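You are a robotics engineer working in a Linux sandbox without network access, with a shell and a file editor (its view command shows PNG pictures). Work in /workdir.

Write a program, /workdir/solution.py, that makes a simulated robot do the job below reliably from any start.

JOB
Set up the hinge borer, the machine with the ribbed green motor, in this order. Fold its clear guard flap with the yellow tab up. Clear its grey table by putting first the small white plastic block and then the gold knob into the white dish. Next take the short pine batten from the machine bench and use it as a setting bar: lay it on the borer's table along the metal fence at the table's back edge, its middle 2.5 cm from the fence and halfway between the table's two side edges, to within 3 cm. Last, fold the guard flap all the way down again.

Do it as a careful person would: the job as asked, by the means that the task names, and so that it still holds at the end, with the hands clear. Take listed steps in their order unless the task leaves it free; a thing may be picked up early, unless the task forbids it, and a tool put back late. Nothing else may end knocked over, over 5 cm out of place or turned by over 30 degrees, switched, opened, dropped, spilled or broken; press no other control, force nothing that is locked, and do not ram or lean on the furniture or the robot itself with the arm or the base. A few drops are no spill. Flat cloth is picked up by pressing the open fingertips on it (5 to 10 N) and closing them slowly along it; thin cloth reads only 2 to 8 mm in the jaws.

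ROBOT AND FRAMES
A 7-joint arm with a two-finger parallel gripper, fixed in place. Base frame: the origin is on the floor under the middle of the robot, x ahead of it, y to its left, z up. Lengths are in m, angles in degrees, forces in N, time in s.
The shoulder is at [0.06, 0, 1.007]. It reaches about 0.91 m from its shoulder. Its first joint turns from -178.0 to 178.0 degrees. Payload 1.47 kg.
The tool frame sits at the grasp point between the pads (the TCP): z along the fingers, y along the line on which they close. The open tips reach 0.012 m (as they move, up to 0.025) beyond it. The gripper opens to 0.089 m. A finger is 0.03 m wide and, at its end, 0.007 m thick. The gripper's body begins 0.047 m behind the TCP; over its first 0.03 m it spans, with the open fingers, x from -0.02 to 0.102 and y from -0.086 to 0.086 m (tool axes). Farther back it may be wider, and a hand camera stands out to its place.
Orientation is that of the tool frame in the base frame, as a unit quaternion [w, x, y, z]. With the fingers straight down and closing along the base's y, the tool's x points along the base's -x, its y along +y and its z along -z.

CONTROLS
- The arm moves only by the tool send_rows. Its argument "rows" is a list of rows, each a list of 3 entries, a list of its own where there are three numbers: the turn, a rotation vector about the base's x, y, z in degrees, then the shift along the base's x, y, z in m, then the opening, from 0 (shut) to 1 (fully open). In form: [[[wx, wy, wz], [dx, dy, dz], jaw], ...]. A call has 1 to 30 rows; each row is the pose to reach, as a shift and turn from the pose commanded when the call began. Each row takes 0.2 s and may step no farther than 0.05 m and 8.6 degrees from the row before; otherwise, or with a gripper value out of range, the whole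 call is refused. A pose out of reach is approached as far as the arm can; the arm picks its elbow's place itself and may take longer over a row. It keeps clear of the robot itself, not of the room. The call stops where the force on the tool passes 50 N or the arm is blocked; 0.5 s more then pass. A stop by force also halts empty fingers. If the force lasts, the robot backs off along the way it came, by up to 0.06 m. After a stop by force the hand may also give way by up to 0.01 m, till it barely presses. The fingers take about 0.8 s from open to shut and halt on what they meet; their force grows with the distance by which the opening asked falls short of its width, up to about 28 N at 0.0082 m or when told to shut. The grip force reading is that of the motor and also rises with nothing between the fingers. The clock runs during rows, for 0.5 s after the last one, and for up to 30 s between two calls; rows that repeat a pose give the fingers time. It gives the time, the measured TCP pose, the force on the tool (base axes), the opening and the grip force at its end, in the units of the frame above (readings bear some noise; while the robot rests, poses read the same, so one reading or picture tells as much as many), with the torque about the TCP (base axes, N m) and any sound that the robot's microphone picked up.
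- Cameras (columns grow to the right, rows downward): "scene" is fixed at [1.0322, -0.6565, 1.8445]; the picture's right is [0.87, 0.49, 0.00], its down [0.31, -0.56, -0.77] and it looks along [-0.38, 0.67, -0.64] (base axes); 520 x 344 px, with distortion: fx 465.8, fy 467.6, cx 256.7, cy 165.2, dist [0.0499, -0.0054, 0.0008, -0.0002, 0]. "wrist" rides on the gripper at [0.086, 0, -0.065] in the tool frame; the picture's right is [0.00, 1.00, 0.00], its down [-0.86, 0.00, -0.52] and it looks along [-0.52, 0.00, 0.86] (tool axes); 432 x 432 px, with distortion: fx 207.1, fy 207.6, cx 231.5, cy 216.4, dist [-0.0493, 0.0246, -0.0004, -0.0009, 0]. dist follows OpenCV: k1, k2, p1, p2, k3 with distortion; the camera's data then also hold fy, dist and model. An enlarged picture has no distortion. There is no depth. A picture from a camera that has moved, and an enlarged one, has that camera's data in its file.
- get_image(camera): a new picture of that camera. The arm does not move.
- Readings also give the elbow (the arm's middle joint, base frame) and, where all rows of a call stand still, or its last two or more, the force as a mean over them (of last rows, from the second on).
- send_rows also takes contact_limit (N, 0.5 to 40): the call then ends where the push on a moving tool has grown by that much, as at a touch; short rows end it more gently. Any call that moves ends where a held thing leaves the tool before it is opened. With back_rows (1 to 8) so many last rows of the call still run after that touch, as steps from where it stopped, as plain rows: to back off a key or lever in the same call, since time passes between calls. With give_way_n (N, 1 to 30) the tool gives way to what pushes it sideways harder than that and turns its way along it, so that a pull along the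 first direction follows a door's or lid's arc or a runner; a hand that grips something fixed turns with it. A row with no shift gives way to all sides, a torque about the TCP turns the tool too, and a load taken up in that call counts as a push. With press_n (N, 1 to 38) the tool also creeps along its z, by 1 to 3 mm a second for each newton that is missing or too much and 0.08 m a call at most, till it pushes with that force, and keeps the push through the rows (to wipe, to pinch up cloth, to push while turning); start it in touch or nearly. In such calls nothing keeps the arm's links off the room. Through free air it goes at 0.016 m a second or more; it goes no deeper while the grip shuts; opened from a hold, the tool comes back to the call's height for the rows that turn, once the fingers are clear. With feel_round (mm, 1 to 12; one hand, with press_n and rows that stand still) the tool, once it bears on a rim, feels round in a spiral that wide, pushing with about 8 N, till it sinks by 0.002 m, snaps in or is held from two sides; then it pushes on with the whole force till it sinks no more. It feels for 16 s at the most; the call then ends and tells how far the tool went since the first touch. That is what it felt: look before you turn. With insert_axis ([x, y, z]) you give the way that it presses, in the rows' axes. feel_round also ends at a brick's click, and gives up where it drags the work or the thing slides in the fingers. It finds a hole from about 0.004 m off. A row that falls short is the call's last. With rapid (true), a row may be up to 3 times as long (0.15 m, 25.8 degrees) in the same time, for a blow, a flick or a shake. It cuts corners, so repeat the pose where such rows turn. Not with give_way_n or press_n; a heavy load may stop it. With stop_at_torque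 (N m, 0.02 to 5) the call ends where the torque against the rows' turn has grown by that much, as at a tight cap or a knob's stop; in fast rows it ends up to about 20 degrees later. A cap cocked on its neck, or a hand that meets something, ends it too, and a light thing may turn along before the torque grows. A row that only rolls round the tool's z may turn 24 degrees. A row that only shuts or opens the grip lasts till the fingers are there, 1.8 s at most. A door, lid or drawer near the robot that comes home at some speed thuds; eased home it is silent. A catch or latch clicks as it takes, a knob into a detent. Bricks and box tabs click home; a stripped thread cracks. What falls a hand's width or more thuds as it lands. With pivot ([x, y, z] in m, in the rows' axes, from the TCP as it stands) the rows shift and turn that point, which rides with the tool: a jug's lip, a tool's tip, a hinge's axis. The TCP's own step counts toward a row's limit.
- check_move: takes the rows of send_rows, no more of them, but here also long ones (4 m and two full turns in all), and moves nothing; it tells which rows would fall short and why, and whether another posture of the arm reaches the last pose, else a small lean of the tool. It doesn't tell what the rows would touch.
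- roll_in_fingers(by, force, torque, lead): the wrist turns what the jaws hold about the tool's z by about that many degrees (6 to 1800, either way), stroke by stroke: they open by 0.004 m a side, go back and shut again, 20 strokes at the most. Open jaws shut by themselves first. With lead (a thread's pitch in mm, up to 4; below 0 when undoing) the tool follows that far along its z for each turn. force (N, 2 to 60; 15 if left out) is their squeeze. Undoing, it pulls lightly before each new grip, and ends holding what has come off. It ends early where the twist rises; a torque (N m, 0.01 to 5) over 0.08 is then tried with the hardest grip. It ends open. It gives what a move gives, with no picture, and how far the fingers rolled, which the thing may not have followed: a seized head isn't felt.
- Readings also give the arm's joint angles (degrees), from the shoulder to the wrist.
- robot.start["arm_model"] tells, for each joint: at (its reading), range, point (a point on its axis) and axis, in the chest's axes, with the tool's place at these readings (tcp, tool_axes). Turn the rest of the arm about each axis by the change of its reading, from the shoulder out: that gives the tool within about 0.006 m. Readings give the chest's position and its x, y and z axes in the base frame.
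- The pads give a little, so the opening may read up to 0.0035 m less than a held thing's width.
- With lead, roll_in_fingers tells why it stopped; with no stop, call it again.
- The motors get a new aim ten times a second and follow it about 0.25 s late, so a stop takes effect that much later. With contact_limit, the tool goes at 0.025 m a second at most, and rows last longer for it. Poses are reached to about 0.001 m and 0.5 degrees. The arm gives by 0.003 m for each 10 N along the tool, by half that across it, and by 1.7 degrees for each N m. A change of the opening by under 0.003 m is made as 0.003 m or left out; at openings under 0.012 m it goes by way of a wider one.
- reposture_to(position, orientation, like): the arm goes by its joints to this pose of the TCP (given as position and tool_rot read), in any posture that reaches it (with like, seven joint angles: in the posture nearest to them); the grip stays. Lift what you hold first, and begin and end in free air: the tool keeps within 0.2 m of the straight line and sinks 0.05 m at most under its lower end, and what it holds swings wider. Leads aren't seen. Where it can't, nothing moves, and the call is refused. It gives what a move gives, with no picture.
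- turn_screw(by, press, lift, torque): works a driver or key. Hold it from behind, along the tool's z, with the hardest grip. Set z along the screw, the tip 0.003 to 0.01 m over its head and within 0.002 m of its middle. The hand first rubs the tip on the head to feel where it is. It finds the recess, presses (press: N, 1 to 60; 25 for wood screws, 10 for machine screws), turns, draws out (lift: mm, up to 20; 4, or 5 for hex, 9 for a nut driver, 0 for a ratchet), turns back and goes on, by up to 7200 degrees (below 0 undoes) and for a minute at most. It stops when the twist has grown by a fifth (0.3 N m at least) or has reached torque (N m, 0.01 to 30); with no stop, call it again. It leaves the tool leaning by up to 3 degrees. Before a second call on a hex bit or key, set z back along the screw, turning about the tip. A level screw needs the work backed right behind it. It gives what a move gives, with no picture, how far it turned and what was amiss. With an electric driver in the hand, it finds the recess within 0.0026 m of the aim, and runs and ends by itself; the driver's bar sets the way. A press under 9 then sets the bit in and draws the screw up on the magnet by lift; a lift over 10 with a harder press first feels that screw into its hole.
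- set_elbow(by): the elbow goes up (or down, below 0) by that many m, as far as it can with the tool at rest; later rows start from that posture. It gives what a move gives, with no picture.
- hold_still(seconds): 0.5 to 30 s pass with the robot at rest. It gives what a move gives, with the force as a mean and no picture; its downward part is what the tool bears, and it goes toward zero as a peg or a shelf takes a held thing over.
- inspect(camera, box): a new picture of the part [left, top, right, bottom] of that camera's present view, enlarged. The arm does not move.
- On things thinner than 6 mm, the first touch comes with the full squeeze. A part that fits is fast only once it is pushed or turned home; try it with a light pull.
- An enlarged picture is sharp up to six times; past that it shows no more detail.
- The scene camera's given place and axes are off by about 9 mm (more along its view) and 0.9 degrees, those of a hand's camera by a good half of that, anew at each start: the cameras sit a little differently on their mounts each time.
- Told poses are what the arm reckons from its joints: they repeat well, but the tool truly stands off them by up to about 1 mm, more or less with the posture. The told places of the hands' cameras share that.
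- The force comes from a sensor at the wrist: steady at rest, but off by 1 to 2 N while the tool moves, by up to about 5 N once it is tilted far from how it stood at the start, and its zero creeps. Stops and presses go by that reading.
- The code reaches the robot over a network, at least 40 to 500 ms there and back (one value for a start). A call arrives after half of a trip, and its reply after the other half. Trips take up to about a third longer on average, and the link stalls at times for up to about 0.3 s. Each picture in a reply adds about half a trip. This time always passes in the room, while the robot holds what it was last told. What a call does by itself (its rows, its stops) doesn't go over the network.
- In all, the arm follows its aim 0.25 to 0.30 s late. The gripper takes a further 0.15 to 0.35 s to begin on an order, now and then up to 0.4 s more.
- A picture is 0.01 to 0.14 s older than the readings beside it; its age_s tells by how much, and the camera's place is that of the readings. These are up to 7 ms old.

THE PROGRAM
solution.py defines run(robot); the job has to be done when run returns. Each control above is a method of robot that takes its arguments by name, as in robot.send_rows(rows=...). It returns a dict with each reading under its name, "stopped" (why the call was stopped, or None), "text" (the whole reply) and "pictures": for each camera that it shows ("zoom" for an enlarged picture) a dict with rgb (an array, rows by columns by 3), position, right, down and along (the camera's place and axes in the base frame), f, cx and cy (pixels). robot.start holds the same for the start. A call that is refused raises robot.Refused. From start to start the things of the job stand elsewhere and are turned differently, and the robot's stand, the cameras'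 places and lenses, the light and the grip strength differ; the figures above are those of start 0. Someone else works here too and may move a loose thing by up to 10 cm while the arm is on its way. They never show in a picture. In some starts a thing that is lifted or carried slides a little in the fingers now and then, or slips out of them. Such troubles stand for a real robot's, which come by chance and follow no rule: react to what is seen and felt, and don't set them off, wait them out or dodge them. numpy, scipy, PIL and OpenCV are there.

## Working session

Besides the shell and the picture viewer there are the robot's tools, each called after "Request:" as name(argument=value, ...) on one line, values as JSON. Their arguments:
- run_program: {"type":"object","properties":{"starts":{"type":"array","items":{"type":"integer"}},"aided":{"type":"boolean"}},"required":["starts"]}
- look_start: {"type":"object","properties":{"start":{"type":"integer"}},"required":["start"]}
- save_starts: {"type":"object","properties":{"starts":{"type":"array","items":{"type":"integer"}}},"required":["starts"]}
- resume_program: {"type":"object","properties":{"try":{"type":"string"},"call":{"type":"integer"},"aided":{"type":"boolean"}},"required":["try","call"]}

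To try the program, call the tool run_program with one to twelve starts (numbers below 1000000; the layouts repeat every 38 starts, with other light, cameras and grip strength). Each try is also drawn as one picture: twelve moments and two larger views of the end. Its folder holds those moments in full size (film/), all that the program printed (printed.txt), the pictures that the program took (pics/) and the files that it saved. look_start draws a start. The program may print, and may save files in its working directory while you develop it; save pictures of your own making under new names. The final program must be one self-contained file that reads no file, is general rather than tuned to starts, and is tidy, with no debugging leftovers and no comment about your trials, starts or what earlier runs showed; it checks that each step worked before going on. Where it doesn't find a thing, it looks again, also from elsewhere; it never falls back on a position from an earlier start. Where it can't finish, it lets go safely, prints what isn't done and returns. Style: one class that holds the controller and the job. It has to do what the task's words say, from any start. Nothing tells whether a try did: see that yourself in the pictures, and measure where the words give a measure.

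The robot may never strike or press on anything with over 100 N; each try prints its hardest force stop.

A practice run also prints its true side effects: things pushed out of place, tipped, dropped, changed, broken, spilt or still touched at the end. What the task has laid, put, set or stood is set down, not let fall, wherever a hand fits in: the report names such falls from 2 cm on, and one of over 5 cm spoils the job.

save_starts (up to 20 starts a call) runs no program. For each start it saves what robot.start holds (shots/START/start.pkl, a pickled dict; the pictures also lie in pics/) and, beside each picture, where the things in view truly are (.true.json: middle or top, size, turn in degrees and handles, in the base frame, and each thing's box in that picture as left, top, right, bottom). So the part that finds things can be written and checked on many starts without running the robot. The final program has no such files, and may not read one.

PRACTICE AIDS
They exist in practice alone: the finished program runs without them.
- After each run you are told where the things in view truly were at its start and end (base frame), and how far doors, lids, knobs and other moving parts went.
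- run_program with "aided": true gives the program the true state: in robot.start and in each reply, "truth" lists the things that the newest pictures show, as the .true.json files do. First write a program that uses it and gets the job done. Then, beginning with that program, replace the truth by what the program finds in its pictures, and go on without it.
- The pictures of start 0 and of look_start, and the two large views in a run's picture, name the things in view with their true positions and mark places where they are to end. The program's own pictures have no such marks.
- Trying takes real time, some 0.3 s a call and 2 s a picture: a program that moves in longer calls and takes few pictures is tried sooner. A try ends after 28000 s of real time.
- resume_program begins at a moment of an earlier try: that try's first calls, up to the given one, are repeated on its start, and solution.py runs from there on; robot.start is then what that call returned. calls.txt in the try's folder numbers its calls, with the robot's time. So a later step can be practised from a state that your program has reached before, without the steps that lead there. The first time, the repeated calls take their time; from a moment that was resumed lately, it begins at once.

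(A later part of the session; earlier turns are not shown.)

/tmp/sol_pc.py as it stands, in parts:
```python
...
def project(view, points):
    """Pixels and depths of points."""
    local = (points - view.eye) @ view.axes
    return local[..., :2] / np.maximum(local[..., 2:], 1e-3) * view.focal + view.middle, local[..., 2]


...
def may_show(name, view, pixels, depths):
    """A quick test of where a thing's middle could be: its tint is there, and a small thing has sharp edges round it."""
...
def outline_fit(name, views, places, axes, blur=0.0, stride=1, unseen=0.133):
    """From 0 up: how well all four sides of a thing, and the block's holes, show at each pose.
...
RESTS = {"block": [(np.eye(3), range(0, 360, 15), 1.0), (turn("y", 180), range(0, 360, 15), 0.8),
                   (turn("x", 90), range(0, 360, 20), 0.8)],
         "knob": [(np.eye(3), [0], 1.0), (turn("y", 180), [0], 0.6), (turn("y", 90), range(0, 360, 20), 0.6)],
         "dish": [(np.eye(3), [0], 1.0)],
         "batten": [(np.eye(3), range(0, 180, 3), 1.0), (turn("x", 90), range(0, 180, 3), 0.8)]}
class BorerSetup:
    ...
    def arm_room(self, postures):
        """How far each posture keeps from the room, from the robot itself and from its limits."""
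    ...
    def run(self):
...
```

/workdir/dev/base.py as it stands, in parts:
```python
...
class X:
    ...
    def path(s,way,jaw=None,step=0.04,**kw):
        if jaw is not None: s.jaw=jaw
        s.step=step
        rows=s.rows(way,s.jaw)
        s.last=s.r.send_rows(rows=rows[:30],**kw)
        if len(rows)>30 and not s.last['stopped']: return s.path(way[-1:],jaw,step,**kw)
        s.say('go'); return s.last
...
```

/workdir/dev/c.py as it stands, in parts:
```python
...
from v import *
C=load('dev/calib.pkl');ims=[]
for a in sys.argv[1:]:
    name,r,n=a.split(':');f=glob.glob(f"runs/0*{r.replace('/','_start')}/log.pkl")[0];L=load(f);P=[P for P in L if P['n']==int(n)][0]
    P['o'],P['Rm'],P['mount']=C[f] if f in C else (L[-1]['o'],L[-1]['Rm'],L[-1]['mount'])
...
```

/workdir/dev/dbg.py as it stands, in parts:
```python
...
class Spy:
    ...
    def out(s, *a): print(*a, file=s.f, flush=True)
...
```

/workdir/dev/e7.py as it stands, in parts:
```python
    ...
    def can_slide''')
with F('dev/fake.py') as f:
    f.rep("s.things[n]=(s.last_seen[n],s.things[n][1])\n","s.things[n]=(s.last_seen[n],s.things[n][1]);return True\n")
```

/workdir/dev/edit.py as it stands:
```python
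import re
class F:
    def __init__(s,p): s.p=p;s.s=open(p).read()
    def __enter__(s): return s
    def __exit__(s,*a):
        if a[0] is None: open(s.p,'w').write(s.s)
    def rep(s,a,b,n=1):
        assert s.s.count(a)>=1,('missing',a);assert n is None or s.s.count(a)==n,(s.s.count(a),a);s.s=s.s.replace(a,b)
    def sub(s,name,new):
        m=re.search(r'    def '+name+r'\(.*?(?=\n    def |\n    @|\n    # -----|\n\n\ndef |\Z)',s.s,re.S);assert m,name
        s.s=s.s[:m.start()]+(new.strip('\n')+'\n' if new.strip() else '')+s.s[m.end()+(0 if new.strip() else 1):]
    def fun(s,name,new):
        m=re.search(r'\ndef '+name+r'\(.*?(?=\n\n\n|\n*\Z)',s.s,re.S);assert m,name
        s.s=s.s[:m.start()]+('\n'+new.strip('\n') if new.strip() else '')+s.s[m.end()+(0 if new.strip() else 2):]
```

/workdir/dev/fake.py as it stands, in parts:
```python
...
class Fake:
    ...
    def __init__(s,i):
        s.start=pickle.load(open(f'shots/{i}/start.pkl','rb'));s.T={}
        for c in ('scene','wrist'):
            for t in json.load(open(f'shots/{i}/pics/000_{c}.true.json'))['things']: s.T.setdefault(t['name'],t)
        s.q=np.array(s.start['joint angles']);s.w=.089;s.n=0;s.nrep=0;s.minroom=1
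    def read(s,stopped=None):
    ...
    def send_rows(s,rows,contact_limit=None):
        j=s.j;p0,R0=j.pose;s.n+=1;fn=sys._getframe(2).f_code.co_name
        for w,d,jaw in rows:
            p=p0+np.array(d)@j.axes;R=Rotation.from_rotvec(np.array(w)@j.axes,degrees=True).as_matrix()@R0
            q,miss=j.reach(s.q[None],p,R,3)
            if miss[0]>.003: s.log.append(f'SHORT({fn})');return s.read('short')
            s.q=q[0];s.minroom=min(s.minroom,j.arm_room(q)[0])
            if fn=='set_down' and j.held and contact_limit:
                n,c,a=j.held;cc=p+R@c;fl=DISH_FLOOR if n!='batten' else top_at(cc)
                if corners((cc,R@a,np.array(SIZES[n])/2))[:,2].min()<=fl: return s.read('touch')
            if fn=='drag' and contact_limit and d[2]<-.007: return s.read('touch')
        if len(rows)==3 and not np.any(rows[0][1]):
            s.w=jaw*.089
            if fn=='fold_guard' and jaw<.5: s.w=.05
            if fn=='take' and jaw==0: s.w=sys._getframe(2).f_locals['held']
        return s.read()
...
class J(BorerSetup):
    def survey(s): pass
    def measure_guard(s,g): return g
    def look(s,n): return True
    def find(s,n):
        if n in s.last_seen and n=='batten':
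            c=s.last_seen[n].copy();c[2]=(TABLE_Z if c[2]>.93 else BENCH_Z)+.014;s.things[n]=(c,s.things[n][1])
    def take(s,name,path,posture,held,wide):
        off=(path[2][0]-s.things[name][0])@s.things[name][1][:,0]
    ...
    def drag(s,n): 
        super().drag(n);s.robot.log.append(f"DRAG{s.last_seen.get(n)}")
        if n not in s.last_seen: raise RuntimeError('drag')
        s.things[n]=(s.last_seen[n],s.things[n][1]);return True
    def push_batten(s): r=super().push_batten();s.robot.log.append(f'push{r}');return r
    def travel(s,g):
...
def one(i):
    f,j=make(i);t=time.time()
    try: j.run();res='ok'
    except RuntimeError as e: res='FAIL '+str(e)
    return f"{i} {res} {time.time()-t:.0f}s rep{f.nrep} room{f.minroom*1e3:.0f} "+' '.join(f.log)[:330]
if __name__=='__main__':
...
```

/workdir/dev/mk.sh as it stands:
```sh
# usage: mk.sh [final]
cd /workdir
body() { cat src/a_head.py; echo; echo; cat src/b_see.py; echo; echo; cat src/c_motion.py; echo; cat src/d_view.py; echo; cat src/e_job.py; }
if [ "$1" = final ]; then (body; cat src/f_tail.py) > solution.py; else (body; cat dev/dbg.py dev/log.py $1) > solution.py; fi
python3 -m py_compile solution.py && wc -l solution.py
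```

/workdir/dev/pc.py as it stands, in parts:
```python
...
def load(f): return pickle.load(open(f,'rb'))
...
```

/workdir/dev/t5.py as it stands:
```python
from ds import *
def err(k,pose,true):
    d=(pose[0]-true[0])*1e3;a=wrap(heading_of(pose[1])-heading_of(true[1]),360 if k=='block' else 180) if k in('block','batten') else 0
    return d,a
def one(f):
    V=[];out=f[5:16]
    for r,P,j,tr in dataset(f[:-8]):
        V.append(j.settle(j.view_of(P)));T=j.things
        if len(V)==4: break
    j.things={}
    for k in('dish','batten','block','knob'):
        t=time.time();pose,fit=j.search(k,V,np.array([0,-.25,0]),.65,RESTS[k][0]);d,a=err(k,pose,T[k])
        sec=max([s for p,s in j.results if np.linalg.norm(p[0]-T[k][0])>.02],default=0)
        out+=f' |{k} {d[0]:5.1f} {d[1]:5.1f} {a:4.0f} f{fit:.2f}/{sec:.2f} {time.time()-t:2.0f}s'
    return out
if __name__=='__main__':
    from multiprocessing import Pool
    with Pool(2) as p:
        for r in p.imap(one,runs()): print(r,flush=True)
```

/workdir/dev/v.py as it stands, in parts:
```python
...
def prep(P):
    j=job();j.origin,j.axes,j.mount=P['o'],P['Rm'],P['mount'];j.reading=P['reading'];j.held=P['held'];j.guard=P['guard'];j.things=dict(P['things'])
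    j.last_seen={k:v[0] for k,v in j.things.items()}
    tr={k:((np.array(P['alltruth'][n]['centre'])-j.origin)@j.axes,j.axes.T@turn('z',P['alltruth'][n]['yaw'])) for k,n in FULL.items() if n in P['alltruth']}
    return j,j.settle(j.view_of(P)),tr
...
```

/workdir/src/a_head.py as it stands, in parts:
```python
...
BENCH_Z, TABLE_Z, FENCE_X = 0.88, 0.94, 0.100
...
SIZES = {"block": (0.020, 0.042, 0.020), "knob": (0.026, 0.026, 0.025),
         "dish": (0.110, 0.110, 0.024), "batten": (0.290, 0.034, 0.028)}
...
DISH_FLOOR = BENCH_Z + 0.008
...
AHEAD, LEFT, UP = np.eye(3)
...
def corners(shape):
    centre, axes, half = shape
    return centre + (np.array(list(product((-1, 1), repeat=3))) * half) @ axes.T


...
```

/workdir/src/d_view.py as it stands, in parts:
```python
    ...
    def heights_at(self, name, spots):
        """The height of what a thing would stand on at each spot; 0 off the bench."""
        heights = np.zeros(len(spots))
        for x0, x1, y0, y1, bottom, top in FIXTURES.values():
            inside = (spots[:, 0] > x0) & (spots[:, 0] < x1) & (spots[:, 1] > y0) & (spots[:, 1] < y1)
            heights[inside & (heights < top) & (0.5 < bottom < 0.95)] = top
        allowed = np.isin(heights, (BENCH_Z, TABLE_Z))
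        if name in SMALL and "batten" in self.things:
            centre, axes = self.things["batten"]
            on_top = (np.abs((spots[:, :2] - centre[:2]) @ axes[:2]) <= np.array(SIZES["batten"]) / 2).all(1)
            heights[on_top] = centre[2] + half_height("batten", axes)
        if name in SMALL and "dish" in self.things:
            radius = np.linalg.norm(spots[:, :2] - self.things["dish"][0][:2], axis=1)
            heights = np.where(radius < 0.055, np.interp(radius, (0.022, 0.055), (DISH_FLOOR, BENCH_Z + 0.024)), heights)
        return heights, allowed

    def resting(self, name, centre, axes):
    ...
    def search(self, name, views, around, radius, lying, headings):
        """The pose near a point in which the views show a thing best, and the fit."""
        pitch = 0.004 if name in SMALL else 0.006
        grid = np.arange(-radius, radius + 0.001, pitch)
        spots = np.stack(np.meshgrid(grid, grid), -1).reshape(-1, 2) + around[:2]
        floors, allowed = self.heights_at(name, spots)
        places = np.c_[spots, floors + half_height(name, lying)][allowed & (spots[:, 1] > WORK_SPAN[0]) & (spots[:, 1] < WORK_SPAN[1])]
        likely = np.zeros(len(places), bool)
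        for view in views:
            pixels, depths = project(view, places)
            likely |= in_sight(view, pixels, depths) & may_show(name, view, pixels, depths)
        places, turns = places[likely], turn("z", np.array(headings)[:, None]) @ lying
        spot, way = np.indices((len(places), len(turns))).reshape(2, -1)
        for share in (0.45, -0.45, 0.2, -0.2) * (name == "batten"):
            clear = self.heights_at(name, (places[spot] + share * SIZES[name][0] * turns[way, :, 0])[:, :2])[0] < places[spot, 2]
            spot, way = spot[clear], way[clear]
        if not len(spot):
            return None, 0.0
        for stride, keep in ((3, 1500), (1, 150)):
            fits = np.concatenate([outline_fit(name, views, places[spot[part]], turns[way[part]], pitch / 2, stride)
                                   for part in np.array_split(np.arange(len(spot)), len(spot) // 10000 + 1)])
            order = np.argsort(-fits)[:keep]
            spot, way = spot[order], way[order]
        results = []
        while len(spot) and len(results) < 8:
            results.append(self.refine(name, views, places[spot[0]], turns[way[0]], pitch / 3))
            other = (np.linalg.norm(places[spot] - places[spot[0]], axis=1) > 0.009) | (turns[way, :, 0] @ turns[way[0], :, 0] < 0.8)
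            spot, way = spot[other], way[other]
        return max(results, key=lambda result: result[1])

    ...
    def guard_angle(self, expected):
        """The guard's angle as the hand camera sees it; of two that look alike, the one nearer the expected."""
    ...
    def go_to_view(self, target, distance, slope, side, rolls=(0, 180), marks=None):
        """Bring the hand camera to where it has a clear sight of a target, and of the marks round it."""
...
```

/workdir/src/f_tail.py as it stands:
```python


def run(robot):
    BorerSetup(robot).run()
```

View /workdir/dev/t.png

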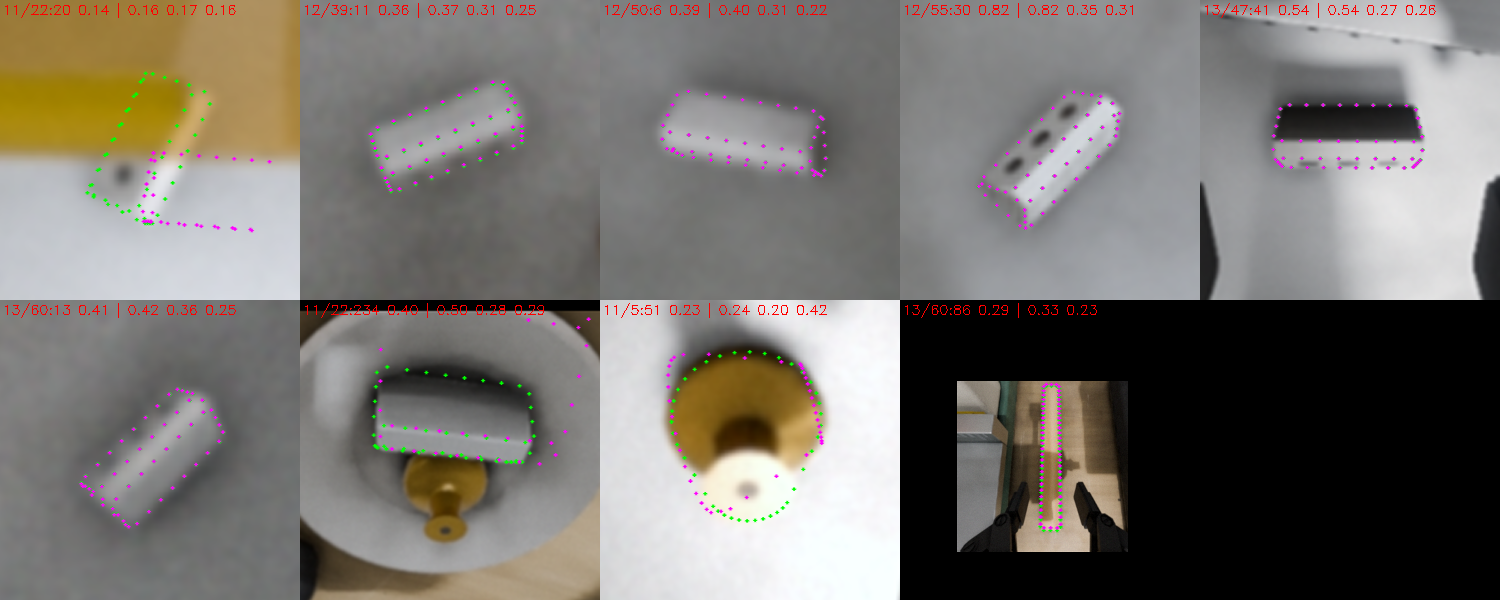

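```bash
cd /workdir; export OMP_NUM_THREADS=1 OPENBLAS_NUM_THREADS=1; cat > dev/t10.py <<'E'
from v import *
C=load('dev/calib.pkl');rng=np.random.default_rng(1)
for a in ('12/55:30','13/47:41'):
    r,n=a.split(':');f=glob.glob(f"runs/0*{r.replace('/','_start')}/log.pkl")[0];L=load(f);P=[P for P in L if P['n']==int(n)][0]
    P['o'],P['Rm'],P['mount']=C[f] if f in C else (L[-1]['o'],L[-1]['Rm'],L[-1]['mount'])
    j,v,tr=prep(P);j.things=dict(tr);out=[]
    for k in range(16):
        c=tr['block'][0]+np.r_[rng.uniform(-.08,.08,2),0]
        p,ft=j.search('block',[v],c,.13,*RESTS['block'][0][:2]);out.append((round(float(ft),2),round(np.linalg.norm(p[0]-tr['block'][0])*1e3)))
    print(a,out)
    g=np.arange(-.004,.0041,.002);pl=tr['block'][0]+np.array([(x,y,0) for x in g for y in g])
    px,d=project(v,pl);print(may_show('block',v,px,d).reshape(5,5)*1)
    print(outline_fit('block',[v],pl,np.tile(tr['block'][1],(25,1,1)),.002,3).reshape(5,5))
E
python3 dev/t10.py
```

```text
12/55:30 [(0.83, 1), (0.82, 1), (0.82, 1), (0.82, 1), (0.82, 1), (0.82, 1), (0.82, 1), (0.82, 1), (0.82, 1), (0.82, 1), (0.83, 1), (0.82, 1), (0.82, 1), (0.82, 1), (0.82, 1), (0.82, 1)]
[[1 1 1 1 1]
 [1 1 1 1 1]
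 [1 1 1 1 1]
 [1 1 1 1 1]
 [1 1 1 1 1]]
[[0.4  0.23 0.23 0.23 0.36]
 [0.2  0.27 0.49 0.61 0.29]
 [0.29 0.63 0.76 0.82 0.41]
 [0.23 0.55 0.63 0.51 0.2 ]
 [0.22 0.32 0.29 0.24 0.17]]
13/47:41 [(0.32, 4), (0.54, 1), (0.54, 1), (0.54, 1), (0.54, 1), (0.3, 4), (0.54, 1), (0.54, 1), (0.3, 4), (0.54, 1), (0.54, 1), (0.54, 1), (0.34, 15), (0.31, 14), (0.54, 1), (0.3, 4)]
[[1 1 1 1 1]
 [1 1 1 1 1]
 [1 1 1 1 1]
 [1 1 1 1 1]
 [1 1 1 1 1]]
[[0.13 0.14 0.2  0.16 0.15]
 [0.1  0.24 0.41 0.4  0.37]
 [0.19 0.21 0.42 0.42 0.32]
 [0.13 0.22 0.38 0.38 0.26]
 [0.08 0.2  0.26 0.3  0.19]]
```

```bash
cd /workdir; export OMP_NUM_THREADS=1 OPENBLAS_NUM_THREADS=1; python3 - <<'E'
import sys;sys.path.insert(0,'dev')
from edit import F
with F('src/d_view.py') as f:
    f.rep('while len(spot) and len(results) < 8:','while len(spot) and len(results) < 16:')
    f.rep('axis=1) > 0.009) | (turns','axis=1) > 1.2 * pitch) | (turns')
    f.rep('turns[way[0]], pitch / 3))','turns[way[0]], pitch / 2.5))')
E
python3 dev/t10.py | grep -v '^ *\['; time python3 dev/t8.py 'runs/01[123]*'
```

```text
12/55:30 [(0.82, 1), (0.82, 1), (0.82, 1), (0.82, 1), (0.82, 1), (0.82, 1), (0.83, 1), (0.82, 1), (0.82, 1), (0.82, 1), (0.83, 1), (0.82, 1), (0.82, 1), (0.82, 1), (0.82, 1), (0.82, 1)]
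13/47:41 [(0.32, 3), (0.54, 1), (0.54, 1), (0.54, 1), (0.54, 1), (0.3, 3), (0.54, 1), (0.54, 1), (0.39, 0), (0.54, 1), (0.54, 1), (0.54, 1), (0.35, 15), (0.39, 1), (0.54, 1), (0.3, 4)]
block same 71 bad 2 1/22:20 s1.0 v1.0 none; 1/22:234 s1.0 v0.7 e29 u1
block moved 71 bad 6 1/22:20 s1.0 v1.0 none; 1/22:234 s1.0 v0.7 e29 u1; 2/39:11 s1.0 v0.9 none; 2/50:6 s1.0 v0.7 none; 3/47:41 s1.0 v0.8 none; 3/60:13 s1.0 v0.9 none
knob same 57 bad 0 
knob moved 57 bad 2 1/5:51 s1.0 v0.8 none; 1/5:68 s1.0 v0.9 none
dish same 16 bad 0 
dish moved 16 bad 0 
batten same 29 bad 0 
batten moved 29 bad 1 3/60:86 s1.0 v0.9 e16 u1
real	1m36.622s
user	3m1.626s
sys	0m3.733s
```

```bash
cd /workdir; export OMP_NUM_THREADS=1 OPENBLAS_NUM_THREADS=1; python3 - <<'E'
import sys;sys.path.insert(0,'dev')
from edit import F
with F('src/d_view.py') as f:
    f.rep('''(DISH_FLOOR, BENCH_Z + 0.024)), heights)
''','''(DISH_FLOOR, BENCH_Z + 0.024)), heights)
            allowed &= (radius < 0.03) | (radius > 0.06)
''')
    f.rep('"""The height of what a thing would stand on at each spot; 0 off the bench."""','"""The height of what a thing would stand on at each spot (0 off the bench), and whether it can rest there."""')
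with F('dev/fake.py') as f:
    f.rep('''    def measure_guard(s,g): return g
    def look(s,n): return True
    def find(s,n):
        if n in s.last_seen and n=='batten':
            c=s.last_seen[n].copy();c[2]=(TABLE_Z if c[2]>.93 else BENCH_Z)+.014;s.things[n]=(c,s.things[n][1])
''','''    def guard_angle(s,g): return g
    def snap(s): return None
    def confirm(s,n,v): return True
    def find(s,n):
        m=corners((*s.things[n], np.array(SIZES[n]) / 2)) + 0.012 * UP
        if not s.go_to_view(s.things[n][0],.28,15,0,marks=m): s.robot.log.append('NOVIEW-'+n)
''')
    f.rep('''        super().drag(n);s.robot.log.append(f"DRAG{s.last_seen.get(n)}")
        if n not in s.last_seen: raise RuntimeError('drag')
        s.things[n]=(s.last_seen[n],s.things[n][1]);return True
''','''        r=super().drag(n);s.robot.log.append(f"DRAG{r}{s.last_seen.get(n)}");return r
''')
    f.rep('''    try: j.run();res='ok'
    except RuntimeError as e: res='FAIL '+str(e)
''','''    j.run();res=''
''')
    f.rep("f.log)[:330]","f.log)[:260]")
E
time python3 dev/fake.py
```

```text
0  14s rep26 room23 block[h61/p24/r-0 w20/44 gap19] >h26/p24/r-0 knob[h-105/p0/r-0 w26/50 gap19] >h-49/p15/r22 batten[h0/p52/r0 w34/62 gap25 off47] >h90/p52/r-0 pushTrue
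1  19s rep32 room19 block[h-74/p44/r180 w20/44 gap17] >h-129/p44/r-180 knob[h-75/p24/r180 w26/50 gap15] >h-65/p53/r-169 batten[h0/p28/r0 w34/62 gap14 off2] >h-90/p28/r0 pushTrue
2  9s rep30 room14 block[h-86/p0/r0 w42/66 gap22] >h-122/p0/r-0 knob[h-30/p24/r180 w26/50 gap11] >h-118/p24/r-180 batten[h0/p0/r0 w34/62 gap16 off0] >h-90/p0/r-0 pushTrue
3  11s rep17 room15 block[h-124/p0/r0 w42/66 gap22] >h-150/p0/r-0 knob[h-30/p24/r180 w26/50 gap14] >h-102/p26/r-104 batten[h0/p0/r0 w34/62 gap22 off0] >h-90/p0/r-0 pushTrue
4  31s rep52 room-1 block[h35/p44/r180 w20/44 gap18] >h-3/p44/r180 knob[h0/p66/r0 w26/50 gap13] >h-81/p36/r0 batten[h-33/p18/r-34 w34/62 gap4 off4] >h57/p18/r-34 pushTrue
5  17s rep37 room17 block[h77/p35/r180 w42/66 gap20] >h45/p35/r180 knob[h75/p0/r-0 w26/50 gap14] >h39/p0/r-0 batten[h-12/p41/r-15 w34/62 gap15 off105] >h-102/p41/r-15 pushTrue
6  54s rep27 room23 block[h107/p12/r180 w42/66 gap22] >h38/p12/r180 knob[h-30/p35/r180 w26/50 gap16] >h-141/p35/r-180 batten[h-12/p41/r-15 w34/62 gap17 off25] >h78/p41/r-15 pushTrue
7  36s rep25 room20 block[h-71/p12/r-0 w42/66 gap22] >h-71/p24/r30 knob[h0/p55/r0 w26/50 gap14] jointcarry >h-93/p55/r0 batten[h-0/p28/r0 w34/62 gap27 off6] >h-90/p28/r0 pushTrue
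8  16s rep35 room13 block[h-5/p12/r180 w42/66 gap8] >h-32/p12/r180 knob[h0/p12/r0 w26/50 gap5] jointcarry >h-41/p12/r0 batten[h52/p25/r55 w34/48 gap4 off2] >h-38/p25/r55 pushTrue
9  29s rep34 room6 block[h9/p0/r0 w42/66 gap18] >h-140/p0/r-0 SWEEPFalse DRAGTrue[0.04  0.167 0.953] knob[h45/p12/r-0 w26/50 gap12] jointcarry >h46/p12/r-0 DRAGTrue[ 0.054 -0.349  0.894] batten[h0/p0/r0 w34/62 gap19 off0] >h-90/p0/r-0 pushTrue
10  27s rep53 room4 block[h-31/p12/r0 w42/66 gap22] >h-75/p12/r0 SWEEP[0.082 0.124] knob[h0/p66/r0 w26/50 gap9] jointcarry >h-47/p66/r-0 batten[h52/p25/r55 w34/48 gap4 off2] >h-38/p25/r55 pushTrue
11  16s rep29 room25 block[h-45/p35/r180 w42/66 gap15] >h-92/p35/r-180 knob[h-105/p0/r-0 w26/50 gap19] >h-44/p30/r61 batten[h33/p34/r38 w34/48 gap4 off2] >h-57/p34/r38 pushTrue
12  14s rep43 room8 block[h6/p0/r0 w42/66 gap22] >h-45/p0/r-0 knob[h90/p44/r180 w26/50 gap15] >h-7/p44/r-180 batten[h0/p0/r0 w34/62 gap13 off0] >h-90/p0/r-0 pushTrue
13  93s rep22 room21 block[h-12/p0/r-0 w42/66 gap22] >h-63/p0/r0 knob[h30/p12/r0 w26/50 gap19] >h110/p12/r0 DRAGTrue[-0.208 -0.302  0.894] DRAGTrue[-0.208 -0.322  0.894] batten[h-0/p0/r0 w34/62 gap21 off20] >h-90/p0/r-0 pushTrue
14  15s rep32 room18 block[h59/p24/r180 w20/44 gap16] >h24/p24/r180 SWEEP[0.084 0.122] knob[h0/p66/r0 w26/50 gap7] >h-56/p36/r0 batten[h0/p15/r0 w34/48 gap21 off2] >h-90/p15/r0 pushTrue
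15  12s rep24 room14 block[h-26/p12/r0 w42/66 gap22] >h-67/p12/r-0 knob[h-120/p0/r0 w26/50 gap18] >h-60/p0/r0 batten[h-18/p30/r-21 w34/62 gap13 off6] >h72/p30/r-21 pushTrue
16  9s rep23 room21 block[h-117/p0/r0 w42/66 gap18] >h-58/p15/r95 knob[h-105/p0/r-0 w26/50 gap19] >h-58/p15/r102 batten[h-0/p0/r0 w34/48 gap22 off0] >h-90/p0/r-0 pushTrue
17  10s rep28 room20 block[h-145/p0/r0 w42/66 gap22] >h-171/p0/r0 knob[h-105/p0/r-0 w26/50 gap19] >h-168/p0/r-0 batten[h-8/p53/r-13 w34/62 gap11 off67] >h82/p53/r-13 pushTrue
18  13s rep34 room13 block[h33/p35/r180 w20/44 gap19] >h-4/p35/r180 knob[h-105/p0/r-0 w26/50 gap19] jointcarry >h-46/p30/r115 DRAGTrue[-0.047 -0.347  0.894] batten[h-0/p0/r0 w34/62 gap13 off0] >h-90/p0/r0 pushTrue
19  28s rep39 room16 block[h44/p35/r180 w42/66 gap16] >h16/p35/r180 SWEEP[0.061 0.09 ] knob[h-15/p61/r-0 w26/50 gap16] >h-142/p31/r0 batten[h12/p41/r15 w34/62 gap19 off45] >h-78/p41/r15 pushTrue
20  12s rep28 room13 block[h-23/p35/r180 w42/66 gap15] >h-85/p35/r180 knob[h-30/p24/r180 w26/50 gap14] >h-90/p24/r-180 batten[h33/p18/r34 w34/62 gap14 off2] >h-57/p18/r34 pushTrue
21  8s rep27 room11 block[h-23/p0/r-0 w42/66 gap22] >h-57/p0/r0 knob[h-45/p44/r180 w26/50 gap15] >h-66/p44/r180 batten[h90/p10/r90 w34/48 gap15 off0] >h-0/p10/r90 pushTrue
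22  15s rep32 room5 block[h62/p35/r180 w42/66 gap15] >h20/p35/r180 SWEEP[0.063 0.143] knob[h-15/p12/r180 w26/50 gap13] >h-99/p16/r-115 batten[h-0/p28/r180 w34/62 gap14 off6] >h90/p28/r180 pushTrue
23  15s rep24 room16 block[h27/p44/r180 w42/66 gap16] >h-15/p44/r180 SWEEP[0.081 0.135] knob[h0/p66/r0 w26/50 gap9] >h-21/p66/r-0 batten[h-0/p15/r0 w34/62 gap20 off2] >h-90/p15/r0 pushTrue
24  20s rep49 room4 block[h85/p44/r180 w42/66 gap7] >h41/p44/r180 knob[h-15/p55/r0 w26/50 gap14] jointcarry >h-104/p40/r0 batten[h-180/p0/r0 w34/48 gap13 off-0] >h-90/p0/r-0 pushTrue
25  10s rep33 room17 block[h-2/p0/r-0 w42/66 gap22] >h-35/p0/r0 knob[h0/p12/r0 w26/50 gap16] jointcarry >h-28/p12/r-0 batten[h0/p0/r0 w34/62 gap22 off0] >h-90/p0/r-0 pushTrue
26  10s rep28 room-5 block[h-8/p0/r-0 w42/66 gap16] >h-41/p0/r0 knob[h-45/p35/r180 w26/50 gap19] >h-53/p35/r-180 batten[h-0/p0/r0 w34/62 gap20 off0] >h-90/p0/r0 pushTrue
27  24s rep35 room23 block[h18/p0/r0 w42/66 gap22] >h-52/p15/r-44 knob[h-135/p12/r180 w26/50 gap17] jointcarry >h-102/p13/r-106 batten[h0/p28/r0 w34/62 gap13 off26] >h-90/p28/r0 pushTrue
28  9s rep29 room11 block[h33/p0/r0 w42/66 gap14] >h22/p0/r0 knob[h-105/p0/r-0 w26/50 gap19] >h-149/p0/r-0 batten[h33/p18/r34 w34/62 gap15 off2] >h-57/p18/r34 pushTrue
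29  29s rep50 room-0 block[h-130/p0/r-0 w42/66 gap22] >h-62/p15/r108 knob[h45/p0/r0 w26/50 gap11] NOROUTE jointcarry >h-33/p58/r-26 batten[h-0/p52/r0 w34/62 gap18 off107] >h90/p52/r-0 pushTrue
30  14s rep32 room12 block[h-108/p0/r-0 w42/66 gap22] >h-55/p15/r80 SWEEP[0.068 0.133] knob[h0/p12/r0 w26/50 gap13] jointcarry >h-128/p12/r0 batten[h0/p0/r0 w34/62 gap11 off0] >h-90/p0/r-0 pushTrue
31  15s rep20 room21 block[h54/p35/r180 w20/44 gap19] >h12/p35/r180 knob[h-45/p44/r180 w26/50 gap14] >h-69/p44/r-180 DRAGTrue[ 0.045 -0.35   0.894] batten[h0/p15/r0 w34/62 gap20 off2] >h-90/p15/r0 pushTrue
32  11s rep36 room16 block[h84/p12/r0 w42/66 gap13] >h-39/p28/r-88 knob[h-105/p0/r-0 w26/50 gap16] >h-63/p30/r76 batten[h0/p0/r0 w34/62 gap23 off0] >h-90/p0/r-0 pushTrue
33  18s rep38 room17 block[h-135/p0/r0 w42/66 gap21] >h-58/p15/r120 knob[h-75/p24/r180 w26/50 gap14] jointcarry >h-5/p24/r180 batten[h-8/p53/r-13 w34/62 gap11 off67] >h82/p53/r-13 pushTrue
34  16s rep45 room3 block[h-71/p0/r-0 w42/66 gap19] >h-125/p0/r-0 knob[h30/p35/r180 w26/50 gap18] >h-114/p35/r-180 batten[h0/p0/r0 w34/62 gap18 off-20] >h-90/p0/r0 pushTrue
35  13s rep36 room-34 block[h-78/p0/r-0 w42/66 gap22] >h-113/p0/r-0 knob[h0/p0/r0 w26/50 gap19] jointcarry >h-111/p0/r-0 DRAGTrue[-0.027 -0.354  0.894] batten[h0/p0/r0 w34/62 gap22 off0] >h-90/p0/r-0 pushTrue
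36  11s rep36 room15 block[h-76/p0/r-0 w42/66 gap13] >h-43/p15/r97 knob[h15/p12/r-0 w26/50 gap19] >h-33/p40/r-26 batten[h0/p52/r0 w34/62 gap20 off67] >h90/p52/r-0 pushTrue
37  12s rep26 room16 block[h-80/p0/r-0 w42/66 gap22] >h-59/p15/r59 knob[h-105/p0/r-0 w26/50 gap19] >h-59/p15/r163 batten[h-18/p30/r-21 w34/62 gap13 off6] >h72/p30/r-21 pushTrue
real	6m13.881s
user	11m54.988s
sys	0m6.370s
```

```bash
cd /workdir; export OMP_NUM_THREADS=1 OPENBLAS_NUM_THREADS=1; python3 - <<'E'
import sys;sys.path.insert(0,'dev')
from edit import F
with F('dev/fake.py') as f:
    f.rep("s.q=q[0];s.minroom=min(s.minroom,j.arm_room(q)[0])","s.q=q[0];rm=j.arm_room(q)[0]\n            if rm<min(s.minroom,0): s.where=f'{fn}{s.q.round()}'\n            s.minroom=min(s.minroom,rm)")
    f.rep("s.minroom=1","s.minroom=1;s.where=''")
    f.rep("room{f.minroom*1e3:.0f} ","room{f.minroom*1e3:.0f} {f.where} ")
E
python3 dev/fake.py 35 26 4 29 | cut -c1-100; sh dev/mk.sh
```

```text
35  14s rep36 room-34 withdraw[-45. -40.  45. 154. -33. -26.  55.] block[h-78/p0/r-0 w42/66 gap22] >
26  10s rep28 room-5 move_batten_to_table[ 105.   56. -130.  131.   40.   92.   50.] block[h-8/p0/r-
4  26s rep52 room-1 withdraw[ -43.  -35.   10.  146. -134.   12.  143.] block[h35/p44/r180 w20/44 ga
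29  29s rep50 room-0 withdraw[-77. -87.  57. 163. 127.  66. -76.] block[h-130/p0/r-0 w42/66 gap22] >
1692 solution.py
```

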